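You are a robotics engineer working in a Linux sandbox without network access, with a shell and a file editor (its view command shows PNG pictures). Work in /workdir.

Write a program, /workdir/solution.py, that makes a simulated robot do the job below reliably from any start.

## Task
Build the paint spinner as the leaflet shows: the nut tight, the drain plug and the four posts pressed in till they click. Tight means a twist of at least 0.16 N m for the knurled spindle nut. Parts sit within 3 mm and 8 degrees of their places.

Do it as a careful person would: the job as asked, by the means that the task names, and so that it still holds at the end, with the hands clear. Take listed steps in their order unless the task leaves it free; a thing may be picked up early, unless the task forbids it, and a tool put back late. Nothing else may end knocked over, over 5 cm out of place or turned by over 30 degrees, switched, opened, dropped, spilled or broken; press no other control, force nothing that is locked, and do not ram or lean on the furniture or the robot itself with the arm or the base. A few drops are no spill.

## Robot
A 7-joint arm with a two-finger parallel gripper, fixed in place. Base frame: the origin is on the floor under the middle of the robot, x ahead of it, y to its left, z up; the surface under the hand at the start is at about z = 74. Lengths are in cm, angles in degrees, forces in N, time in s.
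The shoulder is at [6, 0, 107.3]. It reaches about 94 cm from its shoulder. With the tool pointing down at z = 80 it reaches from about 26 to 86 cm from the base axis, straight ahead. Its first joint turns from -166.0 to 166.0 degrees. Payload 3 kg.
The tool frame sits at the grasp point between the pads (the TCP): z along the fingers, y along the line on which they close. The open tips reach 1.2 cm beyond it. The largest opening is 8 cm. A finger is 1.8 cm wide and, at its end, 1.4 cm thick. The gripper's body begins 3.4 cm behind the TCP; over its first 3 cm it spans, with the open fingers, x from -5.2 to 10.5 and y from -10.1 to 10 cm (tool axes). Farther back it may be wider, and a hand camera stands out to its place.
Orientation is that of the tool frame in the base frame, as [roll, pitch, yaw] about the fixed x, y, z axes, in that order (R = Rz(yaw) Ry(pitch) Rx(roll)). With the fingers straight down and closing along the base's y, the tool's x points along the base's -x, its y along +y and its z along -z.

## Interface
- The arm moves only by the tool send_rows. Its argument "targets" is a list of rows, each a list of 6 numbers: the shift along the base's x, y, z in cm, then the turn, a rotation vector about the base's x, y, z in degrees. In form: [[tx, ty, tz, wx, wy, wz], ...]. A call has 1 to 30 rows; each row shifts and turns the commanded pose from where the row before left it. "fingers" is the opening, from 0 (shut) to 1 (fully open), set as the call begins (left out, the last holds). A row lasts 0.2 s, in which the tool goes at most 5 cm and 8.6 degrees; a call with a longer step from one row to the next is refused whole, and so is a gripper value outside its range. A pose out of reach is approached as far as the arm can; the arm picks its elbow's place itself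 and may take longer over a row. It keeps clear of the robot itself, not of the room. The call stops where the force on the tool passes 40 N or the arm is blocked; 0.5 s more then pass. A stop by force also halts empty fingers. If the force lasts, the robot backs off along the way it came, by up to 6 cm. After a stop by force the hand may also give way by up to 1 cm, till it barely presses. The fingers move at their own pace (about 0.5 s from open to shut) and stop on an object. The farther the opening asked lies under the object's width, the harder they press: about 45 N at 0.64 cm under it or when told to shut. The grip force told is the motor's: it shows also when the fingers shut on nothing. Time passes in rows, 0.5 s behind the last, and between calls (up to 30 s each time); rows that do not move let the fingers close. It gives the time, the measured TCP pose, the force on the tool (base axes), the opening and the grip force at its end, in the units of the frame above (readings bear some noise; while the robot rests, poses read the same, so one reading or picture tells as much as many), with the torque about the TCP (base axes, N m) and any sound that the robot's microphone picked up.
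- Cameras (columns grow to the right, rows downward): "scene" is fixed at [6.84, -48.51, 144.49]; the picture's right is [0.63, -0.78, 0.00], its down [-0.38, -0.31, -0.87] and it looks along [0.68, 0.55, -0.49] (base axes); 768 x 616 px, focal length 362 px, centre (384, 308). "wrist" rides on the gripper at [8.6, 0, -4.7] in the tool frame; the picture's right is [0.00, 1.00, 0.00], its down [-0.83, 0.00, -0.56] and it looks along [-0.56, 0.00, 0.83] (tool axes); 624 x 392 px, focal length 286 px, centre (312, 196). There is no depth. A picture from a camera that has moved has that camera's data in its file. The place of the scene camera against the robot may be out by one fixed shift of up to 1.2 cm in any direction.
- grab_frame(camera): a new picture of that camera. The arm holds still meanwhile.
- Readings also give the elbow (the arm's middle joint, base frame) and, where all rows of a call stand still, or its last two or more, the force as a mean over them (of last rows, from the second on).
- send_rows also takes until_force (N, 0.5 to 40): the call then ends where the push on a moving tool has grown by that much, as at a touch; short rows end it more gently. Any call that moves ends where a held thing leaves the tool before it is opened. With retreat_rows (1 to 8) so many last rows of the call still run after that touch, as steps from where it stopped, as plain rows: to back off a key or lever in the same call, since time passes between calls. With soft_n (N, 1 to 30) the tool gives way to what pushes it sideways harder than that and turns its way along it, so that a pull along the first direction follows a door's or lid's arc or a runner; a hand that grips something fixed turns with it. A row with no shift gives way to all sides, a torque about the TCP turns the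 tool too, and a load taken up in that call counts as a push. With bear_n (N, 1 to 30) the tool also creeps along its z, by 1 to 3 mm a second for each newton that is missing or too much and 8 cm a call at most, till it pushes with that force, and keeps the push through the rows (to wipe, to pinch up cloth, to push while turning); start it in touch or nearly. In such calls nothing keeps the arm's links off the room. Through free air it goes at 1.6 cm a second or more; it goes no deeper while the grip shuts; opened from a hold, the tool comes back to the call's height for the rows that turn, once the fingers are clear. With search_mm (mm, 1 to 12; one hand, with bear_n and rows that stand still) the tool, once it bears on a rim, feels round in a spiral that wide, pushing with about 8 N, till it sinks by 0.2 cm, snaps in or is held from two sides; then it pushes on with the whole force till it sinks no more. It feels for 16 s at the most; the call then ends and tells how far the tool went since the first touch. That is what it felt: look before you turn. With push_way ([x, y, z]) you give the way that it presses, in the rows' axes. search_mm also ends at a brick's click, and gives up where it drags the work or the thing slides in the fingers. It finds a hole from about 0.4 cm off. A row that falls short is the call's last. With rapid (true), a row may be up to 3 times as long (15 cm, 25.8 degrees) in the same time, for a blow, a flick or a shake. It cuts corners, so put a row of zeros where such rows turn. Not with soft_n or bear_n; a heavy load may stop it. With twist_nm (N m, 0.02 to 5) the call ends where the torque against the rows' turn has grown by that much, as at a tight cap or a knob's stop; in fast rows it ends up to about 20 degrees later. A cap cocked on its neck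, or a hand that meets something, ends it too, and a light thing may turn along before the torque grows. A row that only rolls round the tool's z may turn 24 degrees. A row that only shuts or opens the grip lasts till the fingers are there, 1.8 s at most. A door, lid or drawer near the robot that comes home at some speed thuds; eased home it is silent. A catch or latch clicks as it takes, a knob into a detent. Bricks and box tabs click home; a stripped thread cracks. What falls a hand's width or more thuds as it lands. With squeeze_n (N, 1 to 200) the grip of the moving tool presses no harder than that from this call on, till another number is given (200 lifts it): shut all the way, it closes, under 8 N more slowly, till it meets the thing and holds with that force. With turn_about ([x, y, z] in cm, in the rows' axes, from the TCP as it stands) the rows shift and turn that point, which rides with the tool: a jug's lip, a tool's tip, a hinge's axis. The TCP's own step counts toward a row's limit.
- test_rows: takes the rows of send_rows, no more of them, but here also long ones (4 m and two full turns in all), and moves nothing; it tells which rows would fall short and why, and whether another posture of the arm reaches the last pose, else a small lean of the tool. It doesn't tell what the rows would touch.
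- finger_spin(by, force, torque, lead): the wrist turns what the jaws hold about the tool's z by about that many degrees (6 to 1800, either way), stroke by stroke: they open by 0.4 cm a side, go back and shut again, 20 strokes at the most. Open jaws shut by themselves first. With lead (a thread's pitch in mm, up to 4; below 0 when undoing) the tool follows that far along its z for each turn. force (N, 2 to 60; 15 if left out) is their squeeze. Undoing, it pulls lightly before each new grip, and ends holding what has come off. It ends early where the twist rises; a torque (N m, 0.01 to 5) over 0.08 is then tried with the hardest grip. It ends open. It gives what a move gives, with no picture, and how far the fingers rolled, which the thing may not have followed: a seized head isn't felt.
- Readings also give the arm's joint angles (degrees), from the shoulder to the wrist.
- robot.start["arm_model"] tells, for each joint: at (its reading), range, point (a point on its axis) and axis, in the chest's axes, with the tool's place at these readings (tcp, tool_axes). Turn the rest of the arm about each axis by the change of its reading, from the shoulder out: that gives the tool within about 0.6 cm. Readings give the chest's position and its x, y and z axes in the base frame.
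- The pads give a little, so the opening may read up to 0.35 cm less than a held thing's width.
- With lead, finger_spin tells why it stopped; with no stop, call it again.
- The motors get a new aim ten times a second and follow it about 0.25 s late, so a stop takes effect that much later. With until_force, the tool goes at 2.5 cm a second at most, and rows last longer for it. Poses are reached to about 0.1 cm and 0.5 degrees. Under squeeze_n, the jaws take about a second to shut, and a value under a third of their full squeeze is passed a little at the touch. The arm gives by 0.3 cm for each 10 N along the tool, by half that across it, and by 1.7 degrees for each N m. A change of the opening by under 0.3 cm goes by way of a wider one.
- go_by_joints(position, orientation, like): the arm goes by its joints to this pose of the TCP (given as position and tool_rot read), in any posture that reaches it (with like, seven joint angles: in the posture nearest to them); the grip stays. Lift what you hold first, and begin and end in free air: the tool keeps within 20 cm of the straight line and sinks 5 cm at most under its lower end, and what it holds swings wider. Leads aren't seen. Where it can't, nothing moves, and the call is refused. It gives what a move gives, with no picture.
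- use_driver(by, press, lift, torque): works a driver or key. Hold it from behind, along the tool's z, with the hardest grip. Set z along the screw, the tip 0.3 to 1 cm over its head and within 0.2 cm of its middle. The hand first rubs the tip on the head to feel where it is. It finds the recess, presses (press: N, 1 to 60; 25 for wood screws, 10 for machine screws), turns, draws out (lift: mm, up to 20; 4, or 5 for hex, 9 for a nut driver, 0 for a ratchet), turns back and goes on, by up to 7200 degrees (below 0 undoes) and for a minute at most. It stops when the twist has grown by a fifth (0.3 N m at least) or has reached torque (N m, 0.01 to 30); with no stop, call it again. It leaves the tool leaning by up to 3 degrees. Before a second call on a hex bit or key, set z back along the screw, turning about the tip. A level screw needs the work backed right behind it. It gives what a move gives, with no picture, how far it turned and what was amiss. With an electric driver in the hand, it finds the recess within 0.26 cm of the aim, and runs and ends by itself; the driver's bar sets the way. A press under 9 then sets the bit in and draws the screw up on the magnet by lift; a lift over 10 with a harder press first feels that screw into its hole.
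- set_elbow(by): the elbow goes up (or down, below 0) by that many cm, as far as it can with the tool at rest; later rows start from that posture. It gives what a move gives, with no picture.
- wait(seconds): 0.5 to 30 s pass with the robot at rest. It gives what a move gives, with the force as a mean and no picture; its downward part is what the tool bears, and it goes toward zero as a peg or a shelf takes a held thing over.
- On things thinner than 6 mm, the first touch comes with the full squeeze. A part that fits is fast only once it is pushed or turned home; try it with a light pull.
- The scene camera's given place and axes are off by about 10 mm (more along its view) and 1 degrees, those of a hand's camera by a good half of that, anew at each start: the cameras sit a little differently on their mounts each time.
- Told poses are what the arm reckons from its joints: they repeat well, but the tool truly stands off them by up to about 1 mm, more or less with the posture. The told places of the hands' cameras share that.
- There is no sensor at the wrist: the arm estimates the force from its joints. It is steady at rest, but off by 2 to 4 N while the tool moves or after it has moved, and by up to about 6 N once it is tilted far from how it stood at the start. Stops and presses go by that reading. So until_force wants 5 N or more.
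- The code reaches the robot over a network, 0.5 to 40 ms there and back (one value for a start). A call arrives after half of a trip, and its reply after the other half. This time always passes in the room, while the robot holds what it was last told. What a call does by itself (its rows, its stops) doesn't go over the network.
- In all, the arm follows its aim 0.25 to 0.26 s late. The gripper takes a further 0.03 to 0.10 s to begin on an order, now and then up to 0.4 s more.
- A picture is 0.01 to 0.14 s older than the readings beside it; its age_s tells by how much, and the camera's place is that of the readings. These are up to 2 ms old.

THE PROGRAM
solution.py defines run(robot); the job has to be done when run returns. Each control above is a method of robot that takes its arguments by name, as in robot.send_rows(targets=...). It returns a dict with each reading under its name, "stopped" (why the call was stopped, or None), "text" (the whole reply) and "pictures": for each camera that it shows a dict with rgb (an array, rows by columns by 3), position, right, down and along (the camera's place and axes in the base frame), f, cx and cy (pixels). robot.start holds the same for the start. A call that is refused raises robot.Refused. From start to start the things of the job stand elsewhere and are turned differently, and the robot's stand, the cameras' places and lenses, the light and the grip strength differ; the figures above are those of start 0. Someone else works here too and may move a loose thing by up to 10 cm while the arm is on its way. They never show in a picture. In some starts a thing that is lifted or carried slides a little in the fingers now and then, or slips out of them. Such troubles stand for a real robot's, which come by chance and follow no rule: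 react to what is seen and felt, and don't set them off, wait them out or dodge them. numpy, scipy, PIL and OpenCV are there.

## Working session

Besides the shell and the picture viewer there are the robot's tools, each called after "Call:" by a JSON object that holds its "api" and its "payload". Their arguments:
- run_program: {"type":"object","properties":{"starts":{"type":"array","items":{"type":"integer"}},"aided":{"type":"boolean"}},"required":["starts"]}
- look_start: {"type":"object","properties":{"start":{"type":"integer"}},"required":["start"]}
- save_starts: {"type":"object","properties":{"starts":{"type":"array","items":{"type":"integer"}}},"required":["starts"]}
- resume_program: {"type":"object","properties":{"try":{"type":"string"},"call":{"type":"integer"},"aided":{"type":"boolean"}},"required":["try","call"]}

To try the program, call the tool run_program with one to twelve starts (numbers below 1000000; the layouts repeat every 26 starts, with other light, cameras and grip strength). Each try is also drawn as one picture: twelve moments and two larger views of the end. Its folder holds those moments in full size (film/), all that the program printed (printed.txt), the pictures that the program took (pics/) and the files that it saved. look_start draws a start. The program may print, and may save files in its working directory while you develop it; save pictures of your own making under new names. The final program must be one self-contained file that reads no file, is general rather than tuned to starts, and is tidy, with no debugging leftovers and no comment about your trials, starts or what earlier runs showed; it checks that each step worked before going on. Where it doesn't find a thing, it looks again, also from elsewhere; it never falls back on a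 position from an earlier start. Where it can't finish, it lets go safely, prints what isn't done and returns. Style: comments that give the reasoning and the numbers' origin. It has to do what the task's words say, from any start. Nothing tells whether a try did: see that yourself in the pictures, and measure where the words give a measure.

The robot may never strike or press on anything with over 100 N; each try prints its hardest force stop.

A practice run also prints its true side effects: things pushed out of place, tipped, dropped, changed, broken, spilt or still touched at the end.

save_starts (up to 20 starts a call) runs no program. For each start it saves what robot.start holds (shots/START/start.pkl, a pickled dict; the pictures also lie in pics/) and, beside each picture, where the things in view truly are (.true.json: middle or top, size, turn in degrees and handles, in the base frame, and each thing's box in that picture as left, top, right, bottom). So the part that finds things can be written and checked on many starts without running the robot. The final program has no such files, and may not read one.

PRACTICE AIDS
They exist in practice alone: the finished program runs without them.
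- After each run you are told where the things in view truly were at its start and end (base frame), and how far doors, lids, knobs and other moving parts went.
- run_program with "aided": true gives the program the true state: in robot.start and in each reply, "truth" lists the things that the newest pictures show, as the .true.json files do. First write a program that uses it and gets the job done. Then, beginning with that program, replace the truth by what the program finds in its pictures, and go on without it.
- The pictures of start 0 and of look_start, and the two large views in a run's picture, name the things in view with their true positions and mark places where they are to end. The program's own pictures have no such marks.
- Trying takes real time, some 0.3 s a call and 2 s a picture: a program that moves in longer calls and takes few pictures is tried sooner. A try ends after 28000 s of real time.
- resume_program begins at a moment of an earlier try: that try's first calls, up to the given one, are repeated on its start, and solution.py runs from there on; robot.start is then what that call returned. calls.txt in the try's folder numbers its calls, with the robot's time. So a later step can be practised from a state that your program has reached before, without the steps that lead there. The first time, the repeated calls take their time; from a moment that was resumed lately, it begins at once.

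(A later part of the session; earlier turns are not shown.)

```bash
cd /workdir && cat src/h_bench.py
```

```text
# ---------------------------------------------------------------- the table and what is on it

# Large and bright things are looked for first, since each one found explains pixels away.
PARTS = ("bowl", "red arm", "yellow arm", "shield", "hub", "plug", "sleeve", "nut",
         "red post", "red post", "yellow post", "yellow post", "bearing", "washer")
AREA = lattice(np.arange(-15, 115, 0.4), np.arange(-105, 105, 0.4), [TABLE])[:, :, 0]
# The sides from which a thing is looked at, as (yaw from its bearing, lean).
TWO_SIDES = ((-45, -10), (45, -10))
THREE_SIDES = ((-60, -10), (0, -10), (60, -10))
ALL_SIDES = ((-90, 10), (-45, -20), (0, 0), (45, 15), (90, -20), (140, -20))
LENS_SPREAD = 0.8  # about how far the camera may be off on its mount, in cm and in degrees
# The heights of the faces that a fallen part may come to lie on.
LEDGES = {"foot": 1.88, "bowl": BOWL_FLOOR, **{kind: SHAPES[kind].height for kind in ("rack", "red arm", "yellow arm")}}
HEADROOM = 5.5  # over the table, on every way: no loose part is as tall, wherever it has been put


class Bench:
    """What is known to be on the table, and the hand's ways above it."""

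    def __init__(self, robot):
        self.arm = Arm(robot)
        self.fixtures, self.built, self.loose = [], [], []
        self.shunned = []  # spots that look free, but have proved awkward
        self.missing, self.vain_searches, self.doubted = [Thing(kind) for kind in PARTS], 0, np.zeros(3)
        self.foot = self.table = self.back = self.held = self.grip = self.held_width = None

    def others(self, *things):
        return without(self.fixtures + self.built + self.loose, self.held, *things)

    def fitted(self, kind):
        return [thing for thing in self.built if thing.kind == kind]

    def obstacles(self, *left_out):
        return Obstacles(self.others(*left_out), self.arm.lens)

    def lose(self, part):
        """Counts the part as missing. It keeps its pose, where the search for it will begin."""
        if part in self.loose:
            self.loose.remove(part)
            self.missing.append(part)

    def ground(self, points):
        """The points, each set down on the first ledge below it, or else on the table."""
        lowered = np.where(Z > 0, TABLE, points)
        for thing in self.others():
            if thing.kind in LEDGES and thing.pose.tilt < 3:
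                level = np.where(Z > 0, thing.pose.p[2] + LEDGES[thing.kind], points)
                over = (thing.shape.gap(thing.pose.into(level - Z * 0.1)) < 0) & (level[..., 2] < points[..., 2])
                lowered = np.where(over[..., None], np.maximum(level, lowered), lowered)
        return lowered

    def place(self, part, pose):
        part.pose = pose
        if part in self.missing:
            self.missing.remove(part)
            self.loose.append(part)

    # ------------------------------------------------------------ moving

    def check_hold(self):
        """Keeps track of the held part, and notices if it has slipped out or swung round."""
        arm, part = self.arm, self.held
        if not part:
            return
        part.pose, empty = arm.pose @ self.grip.inverse(), min(self.held_width, part.shape.height) / 4
        if arm.opening > max(empty, self.held_width - 0.6):
            return
        arm.send([STILL] * 4, arm.aim)  # the fingers may still be closing
        if arm.opening < empty:
            self.held = None
            self.lose(part)
            raise Setback(f"the {part.kind} slipped out of the fingers")
        self.hold_by_faces(part)
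        raise Setback(f"the {part.kind} has swung round in the fingers")

    def hold_by_faces(self, part):
        """Notes that a part has reared up between the pads, which were to hold it by its sides."""
        tool, axis = self.arm.pose, part.pose.axis
        across = tool.R[:, 1] * np.copysign(1, tool.R[:, 1] @ axis)
        part.put(part.centre + across * (across @ (tool.p - part.centre)), swing(axis, across) @ part.pose.R)
        self.held, self.grip, self.held_width = part, part.pose.inverse() @ tool, self.arm.opening

    def check_move(self, arrived):
        """A move has worked if the hand has arrived and still has its load."""
        self.check_hold()
        if not arrived:
            raise Setback(f"the hand did not get through ({self.arm.stopped or 'it fell short'})")

    def is_free(self, tool, obstacles):
        if self.held:
            load = Thing(self.held.kind, tool @ self.grip.inverse())
            # A load may slide by 1 cm in the fingers, and a long one may tip as well.
            if load.lowest < TABLE + HEADROOM or obstacles.gap(load.shape, load.pose) < 1 + 0.3 * load.shape.ball:
                return False
        return tool.p[2] - TIP > TABLE + HEADROOM and obstacles.room(tool, FULL_OPENING, 0) > 1

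    def raised(self, way):
        """The poses of a way, each raised till it is free; none if it is barred. A load stays low."""
        obstacles, heights = self.obstacles(), []
        for pose in way:
            levels = np.arange(max(TABLE + HEADROOM, 0 if self.held else pose.p[2]), TABLE + 60)
            heights.append(next((z for z in levels if self.is_free(pose.at_height(z), obstacles)), None))
            if not heights[-1]:
                return []
        return [pose.at_height(z) for pose, z in zip(way, ndimage.maximum_filter1d(heights, 3))]

    def free_way(self, goal, step):
        """The poses from above the hand to above the goal.

        A load goes round by a corner rather than over something tall, so that it wouldn't fall far.
        """
        start = self.arm.aim
        ways = [sweep(start, goal, step)]
        for a, b in ((start, goal), (goal, start)) if self.held else ():
            corner = from_polar(np.r_[to_polar(a)[0], to_polar(b)[1:]])
            ways.append(sweep(start, corner, step) + sweep(corner, goal, step))
        ways = list(filter(None, (self.raised([start, *way]) for way in ways)))
        if not ways:
            raise Setback("there is no free way for the hand")
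        return min(ways, key=lambda way: sum((pose.p[2] - TABLE) ** 2 for pose in way))

    def travel(self, goal):
        """Goes to a pose in free air. Empty fingers open on the way, out of the camera's sight."""
        arm, step = self.arm, 1.8 if self.held else 3.5
        start, *way = self.free_way(goal, step)
        if start.p[2] > arm.aim.p[2]:
            self.check_move(arm.follow([start], step / 1.5))
        for k in range(0, len(way), 10):
            self.check_move(arm.follow(way[k:k + 10], 1.3 * step, **({} if self.held else {"fingers": 1.0})))
            arm.square_up(12)
        if length(goal.p - arm.aim.p) > 0.01:
            self.check_move(arm.follow([goal], step / 1.5))
        arm.settle(goal, 0.17)

    # ------------------------------------------------------------ looking

    def look(self):
        """Takes a picture, and notices any loose part that ought to show in it but doesn't."""
        view = self.arm.look()
        for part in without(self.loose, self.held):
            share, visible = colour_support(part, [view], self.fixtures + self.built + self.loose)
            if visible > 0.7 and share < 0.2 and length(part.centre - view.camera.p) < 40:
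                self.lose(part)
        return view

    def views_of(self, point, distance, sides):
        """Pictures of the point from the given sides, or from as near to each as the hand can go."""
        obstacles, views = self.obstacles(), []
        for yaw, lean in sides if to_polar(self.arm.aim)[5] < 0 else sides[::-1]:
            options = (viewpoint(point, bearing_of(point) + yaw * share, lean + extra, distance + farther)
                       for share in (1, 0.6, 0.3) for farther in (0, 4, 8) for extra in (0, 10, -10, 20, 30))
            pose = next((pose for pose in options if strain(pose) < 1.5 and self.is_free(pose, obstacles)), None)
            if pose:
                self.travel(pose)
                views.append(self.look())
        if not views:
            raise Setback("the camera can't be brought to the place")
        return views

    def views_along(self, bearings, distance, height, lean):
        """Pictures with the camera on an arc round the robot, taken from the nearer end on."""
        views = []
        for bearing in sorted(bearings, reverse=bool(bearing_of(self.arm.aim.p) > np.mean(bearings))):
            R = hand_turn(bearing, lean)
            self.travel(Pose(around(bearing, distance, TABLE + height) - R @ MOUNT.p, R))
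            views.append(self.look())
        return views

    def views_of_table(self, again):
        """Two arcs of overlapping pictures over the table; a little elsewhere each time again."""
        bearings = heading((AREA[self.table & (abs(range_of(AREA) - 75) < 1)] - SHOULDER).T)
        low, high = np.percentile(bearings, (5, 95))
        stops = np.linspace(low, high, int((high - low) / 20) + 2 + again)
        return (self.views_along(stops, 64 - 3 * again, 26, -12)
                + self.views_along((stops[1:] + stops[:-1]) / 2, 45 - 3 * again, 26, -12))

    def measure_foot(self, foot, lens_spread=0):
        """Looks at the foot from all sides, and fits it first by its colour, then by its edges."""
        views, level = self.views_of(foot.pose.p + Z * 9, 22, ALL_SIDES), (3, 3, 0, 0, 0, 0)
        fit([foot], views, level, (100, 30, 10), lens_spread=lens_spread, pair=View.match_patch)
        fit([foot], views, level, (6, 4, 2, 2), self.others(), lens_spread)
        return views

    def find_foot(self, again):
        """Finds the foot from afar. Measuring it tells how the camera sits on its mount, too."""
        lens = self.arm.lens
        lens.set(np.zeros(6))
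        wide = self.views_along(np.linspace(-60, 90, 6 + again), 27 + 3 * again, 33, 0)
        lens.balance(wide)
        coarse = AREA[::3, ::3]
        for spot in Scan(wide, []).spots("foot", coarse, range_of(coarse) < 95)[:1 + again]:
            foot = Thing("foot", Pose(spot))
            close = self.measure_foot(foot, LENS_SPREAD)
            for view in wide + close:
                view.mask_fingers()
            if support(foot, close, []) > FOUND:
                return foot, wide + close
            lens.set(np.zeros(6))
        raise Setback("the foot is not to be seen")

    def survey(self, again):
        """Maps the table: the foot, the leaflet, the wooden stand and the parts."""
        self.built = []
        self.foot, views = self.find_foot(again)
        self.built, self.table = [self.foot], Scan(views, []).table(AREA)
        views += self.views_of_table(again)
        fit([self.foot], views, STANDING, (5, 3, 2), lens_spread=LENS_SPREAD)
        scan = Scan(views, [self.foot])
        self.table = scan.table(AREA)
        leaflet = scan.leaflet(AREA, self.table)
        _, along, before = np.moveaxis(leaflet.pose.into(AREA), -1, 0)
        self.table &= ((before > 0.5) | (abs(along) > 22)) & (range_of(AREA) < 105)
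        rack = Scan(views, [self.foot, leaflet]).find("rack", AREA, self.table)[1]
        if not rack:
            raise Setback("the wooden stand is not to be seen")
        self.back = leaflet.pose.yaw + wrap(rack.pose.yaw - leaflet.pose.yaw, 180)
        self.fixtures = [leaflet, rack] + [Thing(kind, upright(rack.pose.p, self.back) @ at) for kind, at in STAND]
        self.search(views, self.table)
        # Many things at many depths tell the lens's place better than the foot alone.
        standing = [self.foot, rack] + [part for part in self.loose if part.pose.tilt < 0.01]
        fit(standing, views, STANDING, (3, 2), self.others(), lens_spread=LENS_SPREAD)
        for part in without(self.loose, *standing):
            fit([part], views, ANYHOW, (3, 2), self.others())

    def search(self, views, allowed):
        """Looks for the missing parts storey by storey: on the table, in the bowl, on the spinner's arms."""
        storeys = [self.ground(AREA + Z * ceiling) for ceiling in (2, 6, 20)]
        fresh = np.diff([storey[..., 2] for storey in storeys], axis=0, prepend=0) > 0
        for part in list(self.missing):
            scan = Scan(views, self.others())
            finds = [scan.find(part.kind, storey, new) for storey, new in zip(storeys, fresh & allowed) if new.any()]
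            if part.shape.colour == GREY and self.fitted("bowl"):
                finds += [scan.trace(part.kind, storeys[k][fresh[k]]) for k in (1, 2) if fresh[k].any()]
            if part.pose.p.any():  # it may only have turned where it was
                finds.append(scan.identify(part.kind, np.r_[part.centre[:2], part.lowest]))
            found = max([(FOUND, None), *finds], key=first)[1]
            if found:
                self.place(part, found.pose)

    def searches(self, part):
        """Yields views and the area to search in them: round the part's last place, then the whole table."""
        if part.pose.p.any():
            last = np.r_[part.centre[:2], TABLE]
            yield self.views_of(last, 30, THREE_SIDES), self.table & (length(AREA - last) < 22)
        for bowl in self.fitted("bowl"):  # which hides much, both inside and underneath
            yield self.views_of(bowl.centre, 26, ALL_SIDES), length(AREA - bowl.centre) < 22
        for again in (1, 2):
            yield self.views_of_table(again), self.table

    def seek(self, part):
        """Looks for a missing part till a close look bears a find out."""
        for views, allowed in self.searches(part):
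            self.search(views, allowed)
            if part in self.loose and self.is_there(part):
                self.vain_searches = 0
                return
        self.vain_searches += 1
        raise Setback(f"the {part.kind} is not to be seen")

    def is_there(self, part):
        """Measures a loose part from close by. Tells whether it is still about where it was."""
        views = self.views_of(part.centre, 16 + part.shape.ball, THREE_SIDES)
        scan = Scan(views, self.others(part))
        self.lose(part)
        score, seen = max(scan.judge(copy.copy(part), part.pose.tilt > 0.01),
                          scan.identify(part.kind, self.ground(part.centre + Z * 0.3)), key=first)
        if score > FOUND:
            self.place(part, seen.pose)
        return score > FOUND

    def inspect(self, part):
        if part in self.missing or not self.is_there(part):
            self.seek(part)

    def find_again(self, part):
        self.lose(part)
        self.seek(part)

    def clearance(self, part, points):
        """How far the points are from all else but the part, seen from above."""
        taken = np.vstack([self.obstacles(part).points, *self.shunned])
        return cKDTree(taken[:, :2]).query(points[..., :2])[0]

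    def free_spot(self, part):
        """A place on the table, in easy reach and near the part, with room for it and the fingers."""
        inland = ndimage.distance_transform_edt(self.table)[::3, ::3] * length(AREA[1, 0] - AREA[0, 0])
        spots, inland = AREA[::3, ::3][inland > 0], inland[inland > 0]
        # It keeps 5 cm from the table's edge, and 6 from the rim of the bowl on the foot.
        room = np.min([self.clearance(part, spots), inland - 5, length(spots - self.foot.pose.p) - 18], 0)
        remote = np.maximum(abs(range_of(spots) - 60) - 8, 0)
        merit = np.minimum(room - part.shape.ball, 6) - 0.2 * remote - 0.02 * length(spots - part.centre)
        return spots[merit.argmax()]
```

```bash
cd /workdir && sed -n 1,330p src/i_job.py
```

```text
# ---------------------------------------------------------------- handling parts

RAKE_STROKE = 14  # more than the 10 cm by which someone may have moved a part


class Hands(Bench):
    """Picks parts up and puts them down."""

    def confirm(self, part):
        """A last look from just above the part: someone may have moved it or its neighbours."""
        known, view, seen, screens = len(self.loose), self.look(), copy.copy(part), self.others(part)
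        # A part that was doubted, and then found again at the same place, is taken on trust.
        if colour_support(part, [view], screens)[1] > 0.6 and length(part.centre - self.doubted) > 0.2:
            fit([seen], [view], STANDING, (5, 3, 2), screens)
            if length(seen.centre - part.centre) > 0.3 or support(seen, [view], screens) < FOUND:
                self.doubted = part.centre
                self.lose(part)
        if len(self.loose) < known:
            raise Setback(f"the {self.missing[-1].kind} has moved")

    def come_down(self, tool, opening):
        """Lowers the open fingers to the pose; the last stretch slowly, as the table may be near."""
        arm = self.arm
        arm.open(opening)
        self.check_move(arm.approach(tool.shifted(Z * 0.6), 0.5))
        arm.feel(tool, 0.12)
        self.check_move(arm.near(tool, 0.4, 2.5))

    def pick(self, part, how):
        """Takes the part as planned, and lifts it if the fingers' opening shows that they have it."""
        arm = self.arm
        self.travel(how.tool.shifted(Z * 7))
        self.confirm(part)
        self.come_down(how.tool, how.opening)
        if is_flat_washer(part):
            # It is thinner than the arm is exact: feel for what it lies on, and stay just off that.
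            untouched = arm.feel(how.tool.shifted(-Z * 0.7), 0.04, 5)
            arm.settle(how.tool.at_height(arm.pose.p[2] + 0.05 + 0.5 * untouched), (0.1, 0.1, 0.035))
        else:
            arm.settle(how.tool)
        arm.shut()
        if abs(how.grip.R[2, 1]) > 0.25 and abs(arm.opening / part.shape.height - 1) < 0.25:
            self.hold_by_faces(part)
        elif max(how.width - 0.5, 0.1) < arm.opening < how.width + 0.4:
            self.held, self.grip, self.held_width = part, how.grip, arm.opening
        else:
            arm.open(how.opening)
            self.lose(part)
            raise Setback(f"the fingers missed the {part.kind}")
        self.check_move(arm.feel(arm.aim.shifted(Z * 2), 0.3, 15))

    def release(self):
        self.arm.open(self.held_width + PLAY)
        self.held = None

    def descend(self):
        """Brings the held part to just over a free spot. Returns the tool's pose that would set it down."""
        arm, part = self.arm, self.held
        for again in range(4):
            spot = self.free_spot(part)
            target = best_target(self.grip, self.held_width, resting(part.kind, spot, self.grip), self.obstacles())[1]
            if target:
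                tool = target @ self.grip
                self.travel(tool.shifted(Z * 6))
                if arm.approach(tool.shifted(Z), 0.4) or arm.near(tool, 1.5, 2.5):
                    return tool
                if again:
                    # Touching early here too, the part must hang lower than it did. A loose grip lets it yield.
                    arm.follow([arm.aim, tool], 0.15, fingers=0.0, squeeze_n=5, until_force=12)
                    return arm.aim
            self.shunned.append(spot)
        raise Setback(f"there is no place to set the {part.kind} down")

    def set_down(self):
        """Puts the held part on the table."""
        arm, part, tool = self.arm, self.held, self.descend()
        if not arm.feel(tool.shifted(-Z * 0.05), 0.08):
            arm.follow([arm.aim.shifted(Z * 0.12)])  # or the fingertips might scrape as they open
        self.check_hold()
        if part.is_on_edge and "arm" in part.kind:
            self.lay_flat()
        elif part.is_on_edge:
            # Rubbed along the table in a loose grip, its rim comes to stand flat.
            rub = [arm.aim.shifted(-Z * 0.6 - part.pose.axis * LEVEL * way) for way in (0, 1.5)]
            arm.follow([arm.aim, *rub, rub[1].shifted(Z * 0.15)], 0.15, fingers=0.0, squeeze_n=5)
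        self.release()
        arm.follow([arm.aim.shifted(-3 * arm.aim.axis)], 1)  # out from under whatever leans on a finger
        self.inspect(part)

    def lay_flat(self):
        """Lowers an arm that stands on its far end, and lets it swivel between the pads meanwhile."""
        arm, part = self.arm, self.held
        side = X * np.sign(self.grip.p[0])
        pads, end = self.grip.into(side * ARM_HOLE + Z * HOLDS[part.kind].point), part.pose.out(-side * ARM_END)
        fall, rise = turn_of(swing(part.pose.axis, Z)), turn_of(swing(arm.aim.axis, -Z))
        way = [Pose(end + turn(fall * share) @ (arm.aim.out(pads) - end) + Z * 0.5 * share,
                    turn(rise * share) @ arm.aim.R) @ Pose(-pads) for share in np.linspace(0, 1, 28)]
        arm.follow(way, fingers=0.0, squeeze_n=5)
        part.put(end + turn(fall) @ (part.centre - end), turn(fall) @ part.pose.R)

    def put_aside(self, part):
        """Gives, for a grip, the targets on a free spot of the table."""
        return functools.partial(resting, part.kind, self.free_spot(part))

    def move_aside(self, part):
        """Takes the part to a free spot. Tells whether there was a grip for that."""
        how = plan(part, self.put_aside(part), self.obstacles(part))
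        if how.tool:
            self.pick(part, how)
            self.set_down()
        return bool(how.tool)

    def strokes(self, part):
        """Yields a cost, a tool pose and a way for each stroke that would slide the part somewhere.

        The shut fingers push it from behind, or draw it along under their tips, pressed 0.25 cm (8 N).
        """
        skin = part.pose.out(part.shape.skin)
        ways = np.vstack([ring(3.5, 12), ring(6, 36), ring(13, 36)]) @ turn(-Z * part.pose.yaw)
        low, top = np.percentile(skin[:, 2], (0, 100))
        clearances = np.minimum(self.clearance(part, skin + 0.8 * ways[:, None]), 2.5).mean(1)
        for way, clearance in zip(ways, clearances):
            swept, frame = skin + np.linspace(0, way, 14)[:, None], upright(part.centre * LEVEL, heading(way))
            if any(other.shape.gap(other.pose.into(swept)).min() < -0.3 for other in self.others(part)):
                continue
            back, front = np.percentile(frame.into(skin)[:, 0], (0, 100))
            touches = [(abs(y) + z - low, (back - 2.2, y, z))
                       for y in (0, 0.9, -0.9) for z in (low + 0.3, top - 0.5) if top - low > 0.7]
            touches += [(0.5, (x, 0, top - 0.25)) for x in (0, 0.6 * front) if part.is_level]
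            for (cost, tip), yaw, lean in itertools.product(touches, range(0, 360, 90), range(-45, 16, 15)):
                if tip[1] and lean and yaw % 180:
                    continue  # both set and leaning aside, the fingers would pass a small part by
                tool = frame @ Pose(tip, hand_turn(yaw, lean)) @ Pose([-0.9 * np.sign(lean), 0, -TIP])
                yield cost + abs(lean) / 60 + length(way) / 10 - 3 * clearance, tool, way

    def nudge(self, part):
        """Slides the part off what it leans on, or out of a corner. Tells whether there was room to."""
        obstacles, targets_for, best = self.obstacles(part), self.put_aside(part), (np.inf, None, None)

        @functools.cache
        def is_dead_end(*way):
            return not plan(Thing(part.kind, part.pose.shifted(0.8 * np.array(way))), targets_for, obstacles).tool

        for cost, tool, way in sorted(self.strokes(part), key=first):
            effort = 0
            for shift in np.linspace(0, way, 9):
                if cost + effort < best[0]:
                    effort = max(effort, obstacles.cost(tool.shifted(shift), 0, 0))
            if cost + effort < best[0]:
                effort += 5 * is_dead_end(*way)
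            best = min(best, (cost + effort, tool, way), key=first)
        _, tool, way = best
        if tool:
            self.shunned.append(part.centre + way)  # so that a second stroke would take another way
            self.travel(tool.shifted(Z * 6))
            self.come_down(tool, 0)
            self.arm.follow([tool, tool.shifted(way)], 0.3, until_force=20)
            self.find_again(part)
        return bool(tool)

    def rake_strokes(self, part):
        """Yields a cost and a pose for each way in which an arm can slant down behind the part.

        With its end on the table it draws most surely; at the part's half height it reaches farthest.
        """
        for aside, slant, height in itertools.product((0, 15, -15, 30, -30), (35, 25, 18), (TABLE, part.centre[2])):
            frame = upright(part.centre, bearing_of(part.centre) + aside).at_height(height)
            room = self.clearance(part, frame.out(-np.outer(range(3, RAKE_STROKE), X))).min(initial=4)
            x, _, z = frame.into(part.pose.out(part.shape.skin)).T
            end = Pose(X * (max(x + z / np.tan(np.radians(slant))) + 0.7), turn(Y * slant))
            for pose in alike("red arm", frame @ end @ Pose(-X * ARM_END)):
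                for face in (pose, pose @ SHAPES["red arm"].flip):
                    yield 8 - room - slant / 10 + abs(aside) / 20 + 2 * (height > TABLE), face

    def rake(self, part):
        """Draws a part from beyond reach with the end of a loose arm. Tells whether there was a way to."""
        strokes, plans = list(self.rake_strokes(part)), []
        for bar in without(self.missing + self.loose, part):
            if "arm" in bar.kind:
                self.inspect(bar)
                # The hand has to lean so far that the pads cover only a third as much of the arm as usual.
                plans.append((plan(bar, lambda _: strokes, self.obstacles(bar), cover=1 / 3), bar))
        how, bar = min(plans, key=lambda option: option[0].cost, default=(NO_PLAN, None))
        if not how.tool:
            if bar:  # laid elsewhere, it may allow that grip the next time
                self.shunned.append(bar.centre)
                self.move_aside(bar)
            return False
        target = best_target(how.grip, how.width, strokes, self.obstacles(bar))[1]
        tool, way = target @ how.grip, RAKE_STROKE * unit((target.p - part.centre) * LEVEL)
        self.pick(bar, how)
        self.travel(tool.shifted(Z * 6))
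        self.check_move(self.arm.approach(tool, 0.3))
        self.arm.feel(tool.shifted(way), 0.3, 12)
        part.pose = part.pose.shifted(way)
        self.set_down()
        self.find_again(part)
        return True

    def hindrance(self, part, neighbours):
        """The neighbour that is most in the way, if the part could be taken but for its neighbours."""
        how = plan(part, self.put_aside(part), self.obstacles(part, *neighbours))

        def room(other):
            obstacle = Obstacles([other], self.arm.lens)
            return -np.inf if obstacle.covers(part) else obstacle.room(how.tool, how.opening, how.width)

        return how.tool and min(neighbours, key=room, default=None)

    def shift(self, part, waiting=()):
        """Moves a part to where it is easy to take, or else whatever loose part is in its way."""
        # A leaning washer is apt to twist out of the fingers.
        if part.kind == "washer" and not part.is_level and self.nudge(part) or self.move_aside(part):
            return
        gaps = {other: Obstacles([other], self.arm.lens).gap(part.shape, part.pose)
                for other in without(self.loose, part, *waiting) if len(waiting) < 2}
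        neighbours = [other for other in sorted(gaps, key=gaps.get) if gaps[other] < 8]
        neighbour = self.hindrance(part, neighbours)
        if not neighbour:
            if self.nudge(part) or range_of(part.centre) > EASY_RANGE and self.rake(part):
                return
            if not neighbours or gaps[neighbours[0]] > 4:
                raise Setback(f"the fingers can't get at the {part.kind}")
        self.shift(neighbour or neighbours[0], (*waiting, part))

    def fetch(self, part, targets):
        """Takes the part in a grip that will bring it to one of the targets, and returns that one."""
        def targets_for(grip):
            # Only a part held squarely, by a hand that leans under 70 degrees, is placed exactly enough.
            return [(0, pose) for pose in targets if abs(grip.R[2, 1]) < 0.05 and pose.R[2] @ grip.axis < -0.35]

        for _ in range(4):
            how = plan(part, targets_for, self.obstacles(part))
            if how.tool:
                target = best_target(how.grip, how.width, targets_for(how.grip), self.obstacles(part))[1]
                self.pick(part, how)
                return target
            self.shunned.append(part.centre)
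            self.shift(part)
        raise Setback(f"no grip brings the {part.kind} to its place")

    def see_in_hand(self):
        """Corrects the grip by how far the held part has slid or swung between the pads."""
        view, part, tool = self.look(), self.held, self.arm.pose
        self.check_hold()
        seen, unmoved = copy.copy(part), copy.copy(part)
        if part.kind == "bowl":
            # Held by its rim, it always swings by a few degrees, which moves its middle by half a cm.
            fit([seen], [view], (0.3, 0.05, 0.3, 2, 5, 4), (20, 12, 8, 5, 3, 2), pivot=tool)
            moved = edge_support(seen, [view], []) > FOUND
        else:
            slide(seen, [view], square(1.3, 0.05) @ tool.R[:, [0, 2, 1]].T, self.built)
            fit([seen], [view], (0.3, 0.1, 0.3, 1, 10, 1), (6, 4, 3, 2), self.built, pivot=tool)
            fit([unmoved], [view], (0.1, 0.1, 0.1, 1, 3, 1), (4, 3, 2), self.built, pivot=tool)
            # One picture tells the place to 0.3 cm, so only a clear slide counts.
            moved = (length((seen.centre - part.centre) * LEVEL) > 0.4 and
                     support(seen, [view], self.built) > max(FOUND, support(unmoved, [view], self.built) + 0.2))
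        if moved:
            self.grip = part.pose.shifted((seen.pose.p - part.pose.p) * LEVEL).inverse() @ tool


# ---------------------------------------------------------------- building

class Seat(collections.namedtuple("Seat", "height ledge")):
    """A part's underside over the table: at its place, and on the last ledge that it can catch on."""

    @property
    def leeway(self):
        """How high a seated part may look: halfway to the ledge, as pictures tell heights to 0.35 cm."""
        return np.clip((self.ledge - self.height) / 2, 0.45, 1)


SPINDLE_TOP, SHOULDER_TOP, HUB_TOP, COLLAR_TOP = SHAPES["foot"].height, 13.4, 13.13, 6.0
SEATS = {
    "bowl": Seat(2.0, COLLAR_TOP),
    "sleeve": Seat(6.2, SHOULDER_TOP),
    "bearing": Seat(7.7, SHOULDER_TOP),
    "shield": Seat(8.7, SHOULDER_TOP),
    "hub": Seat(10.0, SHOULDER_TOP),
    "red arm": Seat(11.6, HUB_TOP - 0.5),  # caught aslant, it hangs that much lower
    "yellow arm": Seat(12.4, HUB_TOP),
    "washer": Seat(13.2, SPINDLE_TOP - 0.6),  # held so lightly that it tips that far on the top
    "nut": Seat(14.3, SPINDLE_TOP),  # where the thread begins
}
SEATED = (0.3, 0.3, 0.2, 0, 0, 10)  # the spread for fitting a part on the spindle
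# These need more support: a grey ring's empty seat is grey and round too, and an arm may hang aslant.
PLAINLY_SEEN = {"bearing": 0.66, "washer": 0.66, "red arm": 0.58, "yellow arm": 0.66}
NUT_HOME = 13.5   # the tight nut's underside, on the washer
PITCH = 1.25      # mm, an M8 thread's
TIGHT = 0.16      # N m, as the task says
ORDER = ("bowl", "plug", "sleeve", "bearing", "shield", "hub", "red arm", "yellow arm", "washer", "nut",
         "red post", "red post", "yellow post", "yellow post")
# Where to try when a part catches: a sunflower's spiral, as dense as the nut's play of 0.1 cm needs.
ASIDES = [toward(137.5 * k) * 0.09 * np.sqrt(k + 1) for k in range(1, 28)]
ATTEMPTS = 8


class Builder(Hands):
    """Takes the leaflet's steps, and sees that each has worked."""

    def __init__(self, robot):
        super().__init__(robot)
        self.home = self.drain = self.stranded = None
        self.bowl_is_turned = self.nut_is_tight = False

    def seat(self, kind):
        """Where the next part of this kind belongs. As in the leaflet, the yellow arm points back."""
        if kind == "plug":
            return Pose(self.drain.pose.p + Z * (BOWL_FLOOR - PEGS[kind]))
        if kind in PEGS:
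            free = [socket.p for socket in sockets(self.fitted(kind.replace("post", "arm"))[0])
                    if all(length(socket.p - post.pose.p) > ARM_HOLE for post in self.fitted(kind))]
            # The hole that is farther back comes first, so that the hand needn't reach over a post.
            return Pose(max(free, key=lambda hole: hole @ toward(self.back + 45)))
        yaw = self.back
        if kind == "red arm":
            yaw += 90 + wrap(self.fitted("hub")[0].pose.yaw - self.back, 90)
        elif kind == "yellow arm":
            yaw = self.fitted("red arm")[0].pose.yaw + 90
        return upright(self.foot.pose.p + Z * SEATS[kind].height, yaw)

    def lower(self, tool, slack):
        """Lowers the held part to the tool pose, or to within the slack of it, feeling for the way on."""
        arm, goal = self.arm, tool
        for aside in ASIDES:
            arrived = arm.feel(goal, 0.2)
            self.check_hold()
            height = arm.pose.p[2] - goal.p[2]
            if arrived or height < slack:
                return
```

```bash
cd /workdir && sed -n 330,709p src/i_job.py
```

```text
                return
            goal = tool.shifted(aside * (2 if self.held.kind == "bowl" else 1))
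            lifted = goal.shifted(Z * (height + 0.3))
            if arm.feel(lifted, 0.2):
                arm.settle(lifted, 0.1)
        raise Setback(f"the {self.held.kind} does not go down")

    def click_in(self):
        """Presses the held pin home. It clicks at about 9 N; much more would only bend the arms."""
        for force in (14, 20):
            self.arm.press(force, 4)
            if self.arm.clicked:
                return
        raise Setback(f"the {self.held.kind} does not click")

    def put_in(self, part):
        """Fetches the part, brings it down on its seat and lets it go."""
        arm, kind, seat = self.arm, part.kind, self.seat(part.kind)
        mouth = seat.p[2] + PEGS[kind] if kind in PEGS else TABLE + SPINDLE_TOP
        # The spindle's end stops the palm, so a ring can only be started on it and slides the rest.
        started = seat.p[2] if kind in PEGS or kind == "bowl" else max(mouth - 2.2, seat.p[2] + 0.7)
        target = self.fetch(part, alike(kind, seat.at_height(started)))
        underside = target.p[2] - Thing(kind, target).lowest  # not 0 for a part that goes on upside down

        def tool_at(z):
            return target.at_height(z + underside) @ self.grip

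        self.travel(tool_at(mouth + 2))
        if kind not in ("plug", "washer"):  # too little of those shows between the fingers
            self.see_in_hand()
        if arm.approach(tool_at(mouth + 0.6), 0.3):
            arm.settle(tool_at(mouth + 0.6))
        self.check_hold()
        if kind in PEGS:
            self.click_in()
        else:
            obstacles = self.obstacles()
            depth = next((z for z in np.arange(seat.p[2], started, 0.1)
                          if obstacles.room(tool_at(z), self.held_width + PLAY, self.held_width) > 0.25), started)
            self.lower(tool_at(depth), TABLE + SEATS[kind].ledge - 0.3 - depth)
        self.release()

    def shift_spinner(self, way):
        for thing in filter(None, [*self.built, self.drain]):
            thing.pose = thing.pose.shifted(way)

    def measure_spinner(self):
        """Finds the spinner anew after a drag or a setback, which may have shifted it."""
        if not self.fitted("bowl"):
            self.measure_foot(self.foot)
            return
        views, bowl = self.views_of(self.foot.pose.p + Z * 12, 22, THREE_SIDES), self.fitted("bowl")[0]
        seen = copy.copy(bowl)
        slide(seen, views, square(10, 0.13), self.others(bowl))
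        if length(seen.centre - bowl.centre) > 0.5:  # more than the play on its collar and the rim's width
            self.shift_spinner(seen.centre - bowl.centre)
        self.follow_spinner(views)

    def follow_rotor(self, views):
        """The hub spins freely with all that is on it, so it is fitted from every angle."""
        rotor, axle = self.built[ORDER.index("hub") + 1:], self.foot.pose.p
        top = rotor[:3][-1]

        def turned(thing, angle):
            return upright(axle, angle) @ Pose(-axle) @ thing.pose

        def fit_from(angle):
            seen = Thing(top.kind, turned(top, angle))
            fit([seen], views, SEATED, (5, 3, 2), [self.foot])
            return support(seen, views, [self.foot]) - abs(angle) / 2000, wrap(seen.pose.yaw - top.pose.yaw)

        scores, angles = np.transpose([fit_from(angle) for angle in range(-90, 90, 5)])
        # On the hub's small square, equally good fits scatter by 3 degrees: all the play that an arm has.
        angle = angles[(scores > scores.max() - 0.03) & (abs(angles - angles[scores.argmax()]) < 10)].mean()
        for thing in rotor:
            thing.pose = turned(thing, angle)
        fit(rotor[1:3], views, (0.1, 0.1, 0, 0, 0, 10), (8, 5, 3, 2), self.others())  # each has its own play

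    def follow_spinner(self, views):
        """Lays what is built on the pictures anew, as the foot may have been nudged."""
        stack = [copy.copy(thing) for thing in self.built if thing.kind not in (*PEGS, "bowl")]
        fit(stack, views, (0.3, 0.3, 0, 0, 0, 3), (8, 5, 3, 2), stack + self.fitted("bowl"), pivot=self.foot.pose)
        nudge = stack[0].pose.p - self.foot.pose.p
        if length(nudge) > 0.17:  # two pictures tell it to about 0.1 cm
            self.shift_spinner(nudge)
        if self.fitted("hub"):
            self.follow_rotor(views)

    def sits(self, part):
        """Looks whether the part sits at its seat, and counts it as built if so."""
        kind, seat = part.kind, self.seat(part.kind)
        self.place(part, seat)
        views, screens = self.views_of(part.centre, 17 + part.shape.ball, TWO_SIDES), self.others(part)
        if kind not in PEGS:
            slide(part, views, np.outer(np.arange(-0.2, SPINDLE_TOP - SEATS[kind].height + 0.2, 0.05), Z), screens)
        fit([part], views, SEATED, (5, 3, 2), screens)
        # A post hardly shows against its arm, but the click has told that it is home.
        clicked = kind in PEGS and self.arm.clicked
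        if not clicked and support(part, views, screens) < PLAINLY_SEEN.get(kind, GLIMPSED):
            self.lose(part)
            return False
        seated = clicked if kind in PEGS else part.pose.p[2] < seat.p[2] + SEATS[kind].leeway
        if kind != "bowl":
            part.pose = Pose(seat.p if seated else [*seat.p[:2], part.pose.p[2]], part.pose.R)
        if seated:
            self.loose.remove(part)
            self.built.append(part)
            self.arm.clicked = False
            self.follow_spinner(views)
        return seated

    def from_spindle(self, part):
        return length((part.centre - self.foot.pose.p) * LEVEL)

    def locate(self, part):
        """Measures a loose part anew, or looks for it."""
        if part in self.missing and self.vain_searches > 1 and self.stands():  # it may have rolled under the bowl
            self.move_foot(max(self.stands(), key=lambda spot: length(spot - self.foot.pose.p)))
        self.inspect(part)

    def mount(self, part, again):
        """Brings the part to its seat. After a setback it may lie anywhere, or be there already."""
        if again and part.kind == "plug" and not self.arm.clicked:
            self.find_drain()
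        if again and length((part.centre - self.seat(part.kind).p) * LEVEL) < 3 and self.sits(part):
            return
        if again or part in self.missing or part.pose.tilt > 3:
            self.locate(part)
        over_floor = part.lowest - TABLE - SEATS["bowl"].height
        if self.fitted("red arm") and self.from_spindle(part) < BOWL_WALL and 0 < over_floor < 2:
            self.stranded = part
            return
        if again and self.from_spindle(part) < 24 and over_floor < 0:
            if not plan(part, self.put_aside(part), self.obstacles(part)).tool:
                self.bring_out(part)
        self.put_in(part)
        if not self.sits(part):
            raise Setback(f"the {part.kind} does not sit at its place")

    def move_foot(self, spot, within=1.0):
        """Drags the foot, with all that is on it, to the spot by the end of its spindle."""
        arm, foot, lag = self.arm, self.foot, 0.4  # it slides at 5 to 12 N, under which the arm gives
        for _ in range(4):
            way = spot - foot.pose.p
            if length(way) < within:
                return
            # The fingers close along the way: across it, the spindle would roll out from between them.
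            yaw = bearing_of(spot) + wrap(heading(way) + 90 - bearing_of(spot), 180)
            tool = Pose(foot.pose.p + Z * (SPINDLE_TOP - 0.1), hand_turn(yaw))
            self.travel(tool.shifted(Z * 4))
            self.come_down(tool, 4.5)
            self.nut_is_tight = False  # if it is on, it is what the fingers hold
            arm.shut()
            eased = tool.shifted(Z * 0.25)  # a pull of 8 N, or the foot would tip and jam under the hand
            arm.follow([eased, eased.shifted(way + lag * unit(way)), tool.shifted(way)], 0.25, until_force=25)
            arm.open(4.5)
            self.shift_spinner((arm.pose.p - tool.p) * LEVEL)
            self.measure_spinner()
            lag = np.clip(lag + 0.7 * (spot - foot.pose.p) @ unit(way), 0, 0.8)
        if length(spot - foot.pose.p) > 1:
            raise Setback("the foot has not come along")

    def stands(self):
        """The spots near its home to which the spinner can be dragged."""
        surroundings, foot = self.obstacles(*self.built), self.foot
        return [spot for spot in self.home + np.vstack([ring(4, 6), ring(8, 10)]) if range_of(spot) < 76 and all(
            surroundings.gap(thing.shape, thing.pose.shifted((spot - foot.pose.p) * share)) > 0.3
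            for thing in self.built[:2] for share in (0.5, 1))]

    def bring_out(self, part):
        """Shifts a part. If the spinner keeps the hand from it, the spinner steps aside first."""
        targets_for = self.put_aside(part)

        def cost(spot):
            moved = [Thing(thing.kind, thing.pose.shifted(spot - self.foot.pose.p)) for thing in self.built]
            return plan(part, targets_for, Obstacles(self.fixtures + moved, self.arm.lens)).cost

        if cost(self.foot.pose.p) == np.inf:
            # Where no spot will do, the farthest still makes room for a nudge.
            spots = sorted(self.stands(), key=lambda spot: -length(spot - part.centre))
            self.move_foot(min(spots, key=cost, default=self.home))
        self.shift(part)

    def rake(self, part):
        """With both arms on the spinner there is no rake, and the part is stranded."""
        if self.fitted("yellow arm"):
            self.stranded = part
            raise Setback(f"the {part.kind} is beyond reach")
        return super().rake(part)

    def retrieve(self):
        """Takes the topmost part off the spinner, or at last the stranded one to a free spot.

        The arms have to come off first: they bar the hand from the bowl, and serve as rakes.
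        """
        aboard = [part for part in self.loose + self.missing if self.from_spindle(part) < BOWL_WALL]
        part = max([self.stranded, *aboard], key=lambda part: part.lowest)
        if self.fitted("red arm") and part.lowest < TABLE + SEATS["hub"].height:
            part = self.built[-1]
            if part.kind == "nut":
                self.loosen()
            self.measure_spinner()
            self.loose.append(self.built.pop())
        else:
            self.locate(part)
        self.shift(part)
        if part is self.stranded and self.from_spindle(part) > BOWL_WALL:
            self.stranded = None

    def make_room(self, again):
        """Moves those parts away that the growing spinner would cover or put out of reach."""
        home = self.home
        for part in list(self.missing):
            if part in self.missing:
                self.seek(part)
        bowl, red, yellow = (Thing(kind, upright(home + Z * SEATS[kind].height, self.back + yaw))
                             for kind, yaw in (("bowl", 0), ("red arm", 90), ("yellow arm", 0)))
        posts = [Thing("red post", socket) for socket in sockets(red) + sockets(yellow)]
        now, soon, last = (Obstacles([*self.fixtures, Thing("foot", Pose(home)), *more], self.arm.lens)
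                           for more in ([], [bowl], [bowl, red, yellow, *posts]))

        def is_crowded(part):
            then = last if ORDER.index(part.kind) > ORDER.index("red arm") else soon
            harder = plan(part, self.put_aside(part), then).cost - 2
            return harder > 0 and harder >= plan(part, self.put_aside(part), now).cost

        for part in sorted(self.loose, key=lambda part: range_of(part.centre)):
            for _ in range(3):
                if part.kind == "bowl" or part not in self.loose or not is_crowded(part):
                    break
                if again:
                    self.inspect(part)
                self.bring_out(part)

    def find_drain(self):
        """Looks for the drain all round the bowl's floor."""
        bowl = self.fitted("bowl")[0]
        views = self.views_of(bowl.centre, 24, ((-70, -25), (0, -25), (70, -25)))
        self.drain = Thing("drain", Pose([*bowl.pose.p[:2], TABLE + SEATS["bowl"].height]))
        slide(self.drain, views, np.vstack([ring(DRAIN_HOLE + off, 500) for off in (-0.12, 0, 0.12)]), [])
        fit([self.drain], views, STANDING, (4, 3, 2), self.others())
        if support(self.drain, views, [self.foot]) < GLIMPSED:
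            raise Setback("the bowl's drain is not to be seen")

    def turn_bowl(self):
        """Turns the bowl on its collar till the drain is in front, where the leaflet has it."""
        arm, middle = self.arm, self.seat("bowl").p
        for _ in range(4):
            self.find_drain()
            amiss = wrap(self.back + 180 - heading(self.drain.pose.p - middle))
            if abs(amiss) < 5:
                self.bowl_is_turned = True
                return
            strokes = int(abs(amiss) / 120) + 1
            angles = bearing_of(middle) + 180 + np.linspace(-0.5, 0.5, 25) * amiss / strokes
            way = [Pose(middle + toward(a) * BOWL_WALL + Z * HOLDS["bowl"].point, hand_turn(a - 90)) for a in angles]
            for _ in range(strokes):
                self.travel(way[0].shifted(Z * 5))
                self.come_down(way[0], 2)
                arm.shut()
                arm.follow(way[1:], until_force=15)
                arm.open(2)
        raise Setback("the bowl does not turn")

    def twist(self):
        """Turns the nut a little. Returns the twist that it bore: what the wrist loses on letting go.

        That reading is noisy, so it counts no higher than the wrist's springing back bears out.
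        """
        arm = self.arm
        arm.shut()
        arm.follow([Pose(arm.aim.p, turn(-Z * angle) @ arm.aim.R) for angle in (2, 4, 6)])
        torque, yaw = arm.reply["torque"][2], arm.pose.yaw
        arm.open(arm.opening + PLAY)
        return min(torque - arm.reply["torque"][2], wrap(yaw - arm.pose.yaw) / WRIST_GIVE)

    def spin_nut(self, angle, torque):
        """Turns the nut. The hand drifts off the axis meanwhile, so two turns at a time are enough."""
        # At this height the pads cover the nut over its whole run, and keep off the washer.
        tool = Pose(self.foot.pose.p + Z * (NUT_HOME + 1.65), hand_turn(bearing_of(self.foot.pose.p) + 45))
        if length(tool.p - self.arm.pose.p) > 1:
            self.travel(tool.shifted(Z * 4))
        self.come_down(tool, 2 * SHAPES["nut"].radius + 1.5 * PLAY)
        self.arm.settle(tool)
        self.arm.spin(angle, torque, float(np.copysign(PITCH, angle)))
        return tool

    def loosen(self):
        """Runs the nut up till it sits loose on the thread's end."""
        arm, nut, self.nut_is_tight = self.arm, self.fitted("nut")[0], False
        for _ in range(6):
            tool = self.spin_nut(-720, 5 * TIGHT)
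            if arm.opening < 2 * nut.shape.radius + 0.2:  # the fingers keep hold of what has come off
                arm.feel(arm.aim.at_height(tool.p[2]), 0.1)
                arm.open(arm.opening + PLAY)
                nut.pose = self.seat("nut")
                return
        raise Setback("the nut does not come off")

    def tighten(self):
        """Runs the nut down, and measures both its twist and its height."""
        arm, nut, home = self.arm, self.fitted("nut")[0], self.foot.pose.p + Z * NUT_HOME
        for turns in range(2, 13, 2):
            self.spin_nut(720, 1.5 * TIGHT)
            # The pads slide before the thread could strip, and often before the full twist is on.
            if (arm.stopped or turns > 6) and max(self.twist() for _ in range(5)) > 1.25 * TIGHT:
                break
        else:
            raise Setback("the nut does not get tight")
        nut.pose = Pose(home)
        views, seen = self.views_of(nut.centre, 20, TWO_SIDES), copy.copy(nut)
        self.follow_spinner(views)
        slide(seen, views, np.outer(np.arange(-0.2, 1.2, 0.05), Z), self.others(nut))
        if seen.pose.p[2] > home[2] + 0.4:
            raise Setback("the nut is tight without being down on the washer")
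        self.nut_is_tight = True

    def insist(self, step, *arguments):
        """Takes a step, and after a setback frees the hand and takes it again. Tells whether it worked."""
        for again in range(ATTEMPTS):
            try:
                if self.held:
                    self.set_down()
                step(*arguments, again)
                return True
            except (Setback, self.arm.robot.Refused) as setback:
                print(f"Setback: {setback}.")
            except (ValueError, IndexError, cv2.error) as error:  # a picture with nothing in it to measure
                print(f"Setback: the pictures make no sense ({error}).")
        return False

    def advance(self, again):
        """Takes the first of the leaflet's steps that is still to do."""
        if again:
            self.measure_spinner()
        if self.stranded:
            self.retrieve()
        elif self.fitted("bowl") and not self.bowl_is_turned:
            self.turn_bowl()
        elif self.fitted("nut") and not self.nut_is_tight:
            self.tighten()
        else:
            parts = [part for part in self.missing + self.loose if part.kind == ORDER[len(self.built) - 1]]
            self.mount(min(parts, key=self.from_spindle), again)

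    def build(self):
        """Goes through the leaflet till the end, or till a step can't be taken."""
        if not self.insist(self.survey):
            return
        self.home, stuck = self.foot.pose.p, False
        self.insist(self.make_room)
        for _ in range(3 * len(ORDER)):
            if length(self.foot.pose.p - self.home) > 1:
                self.insist(lambda _: self.move_foot(self.home, 0.3))
            if stuck or not self.undone():
                return
            stuck = not self.insist(self.advance)

    def step_back(self, _):
        bearing = bearing_of(self.arm.aim.p)
        self.travel(Pose(around(bearing, 45, TABLE + 28), hand_turn(bearing)))

    def withdraw(self):
        """Takes the hand away. A part that no free spot would take is lowered on what is under it."""
        if not self.insist(self.step_back) and self.held:
            self.arm.approach(self.arm.aim.shifted(Z * (TABLE - self.held.lowest)), 0.3)
            self.release()
            self.insist(self.step_back)

    def undone(self):
        parts = [f"{kind} not in place" for kind in ORDER[len(self.built[1:]):]]
        return parts + ["nut not tight"] * (not self.nut_is_tight)


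def run(robot):
    builder = Builder(robot)
    builder.build()
    builder.withdraw()
    undone = builder.undone()
    print(f"Not done: {', '.join(undone)}." if undone else "The paint spinner is built.")
```

```bash
cd /workdir && for d in runs/0[4-6]*; do n=$(cat $d/printed.txt $d/out.txt 2>/dev/null | grep -c "fell short"); [ "$n" != 0 ] && echo $d $n; done; echo; cat runs/0[56]*/printed.txt runs/0[56]*/out.txt 2>/dev/null | grep -o "Setback.*" | sed 's/(.*//' | sort | uniq -c | sort -rn | head -60
```

```text
runs/065_start205 2

      9 Setback: the red arm slipped out of the fingers. 
      9 Setback: the red arm is not to be seen. 
      8 Setback: the washer slipped out of the fingers. 
      7 Setback: the yellow arm does not go down. 
      7 Setback: the fingers can't get at the yellow post.
      6 Setback: the yellow post slipped out of the fingers. 
      6 Setback: the yellow arm is not to be seen.
      5 Setback: the yellow arm slipped out of the fingers. 
      5 Setback: the yellow arm slipped out of the fingers.
      5 Setback: the red post slipped out of the fingers. 
      5 Setback: the fingers missed the shield. 
      4 Setback: the foot has not come along. 
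      4 Setback: the bearing slipped out of the fingers. 
      3 Setback: the yellow post slipped out of the fingers.
      3 Setback: the yellow post is not to be seen. 
      3 Setback: the yellow arm has moved. 
      3 Setback: the shield slipped out of the fingers. 
      3 Setback: the plug slipped out of the fingers. 
      3 Setback: the hand did not get through 
      2 Setback: the yellow post does not click. 
      2 Setback: the yellow arm has moved.
      2 Setback: the red arm slipped out of the fingers.
      2 Setback: the hub has moved. 
      2 Setback: the bowl has moved. 
      2 Setback: no grip brings the yellow post to its place. 
      1 Setback: the yellow post is beyond reach. 
      1 Setback: the yellow post is beyond reach.
      1 Setback: the washer has swung round in the fingers. 
      1 Setback: the washer has moved.
      1 Setback: the sleeve slipped out of the fingers.
      1 Setback: the sleeve has moved. 
      1 Setback: the shield slipped out of the fingers.
      1 Setback: the shield has moved. 
      1 Setback: the red post does not click. 
      1 Setback: the red arm does not go down. 
      1 Setback: the plug slipped out of the fingers.
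      1 Setback: the plug has moved. 
      1 Setback: the plug does not click.
      1 Setback: the nut slipped out of the fingers.
      1 Setback: the fingers missed the washer.
      1 Setback: the fingers missed the sleeve. 
      1 Setback: the fingers missed the sleeve.
      1 Setback: the fingers missed the shield.
      1 Setback: the fingers missed the plug. 
      1 Setback: the fingers missed the plug.
      1 Setback: the fingers missed the nut. 
      1 Setback: the fingers missed the hub. 
      1 Setback: the fingers missed the bearing. 
      1 Setback: the bowl slipped out of the fingers.
      1 Setback: the bowl has moved.
      1 Setback: the bearing slipped out of the fingers.
      1 Setback: the bearing does not sit at its place.
      1 Setback: no grip brings the red post to its place. 
      1 Setback
```

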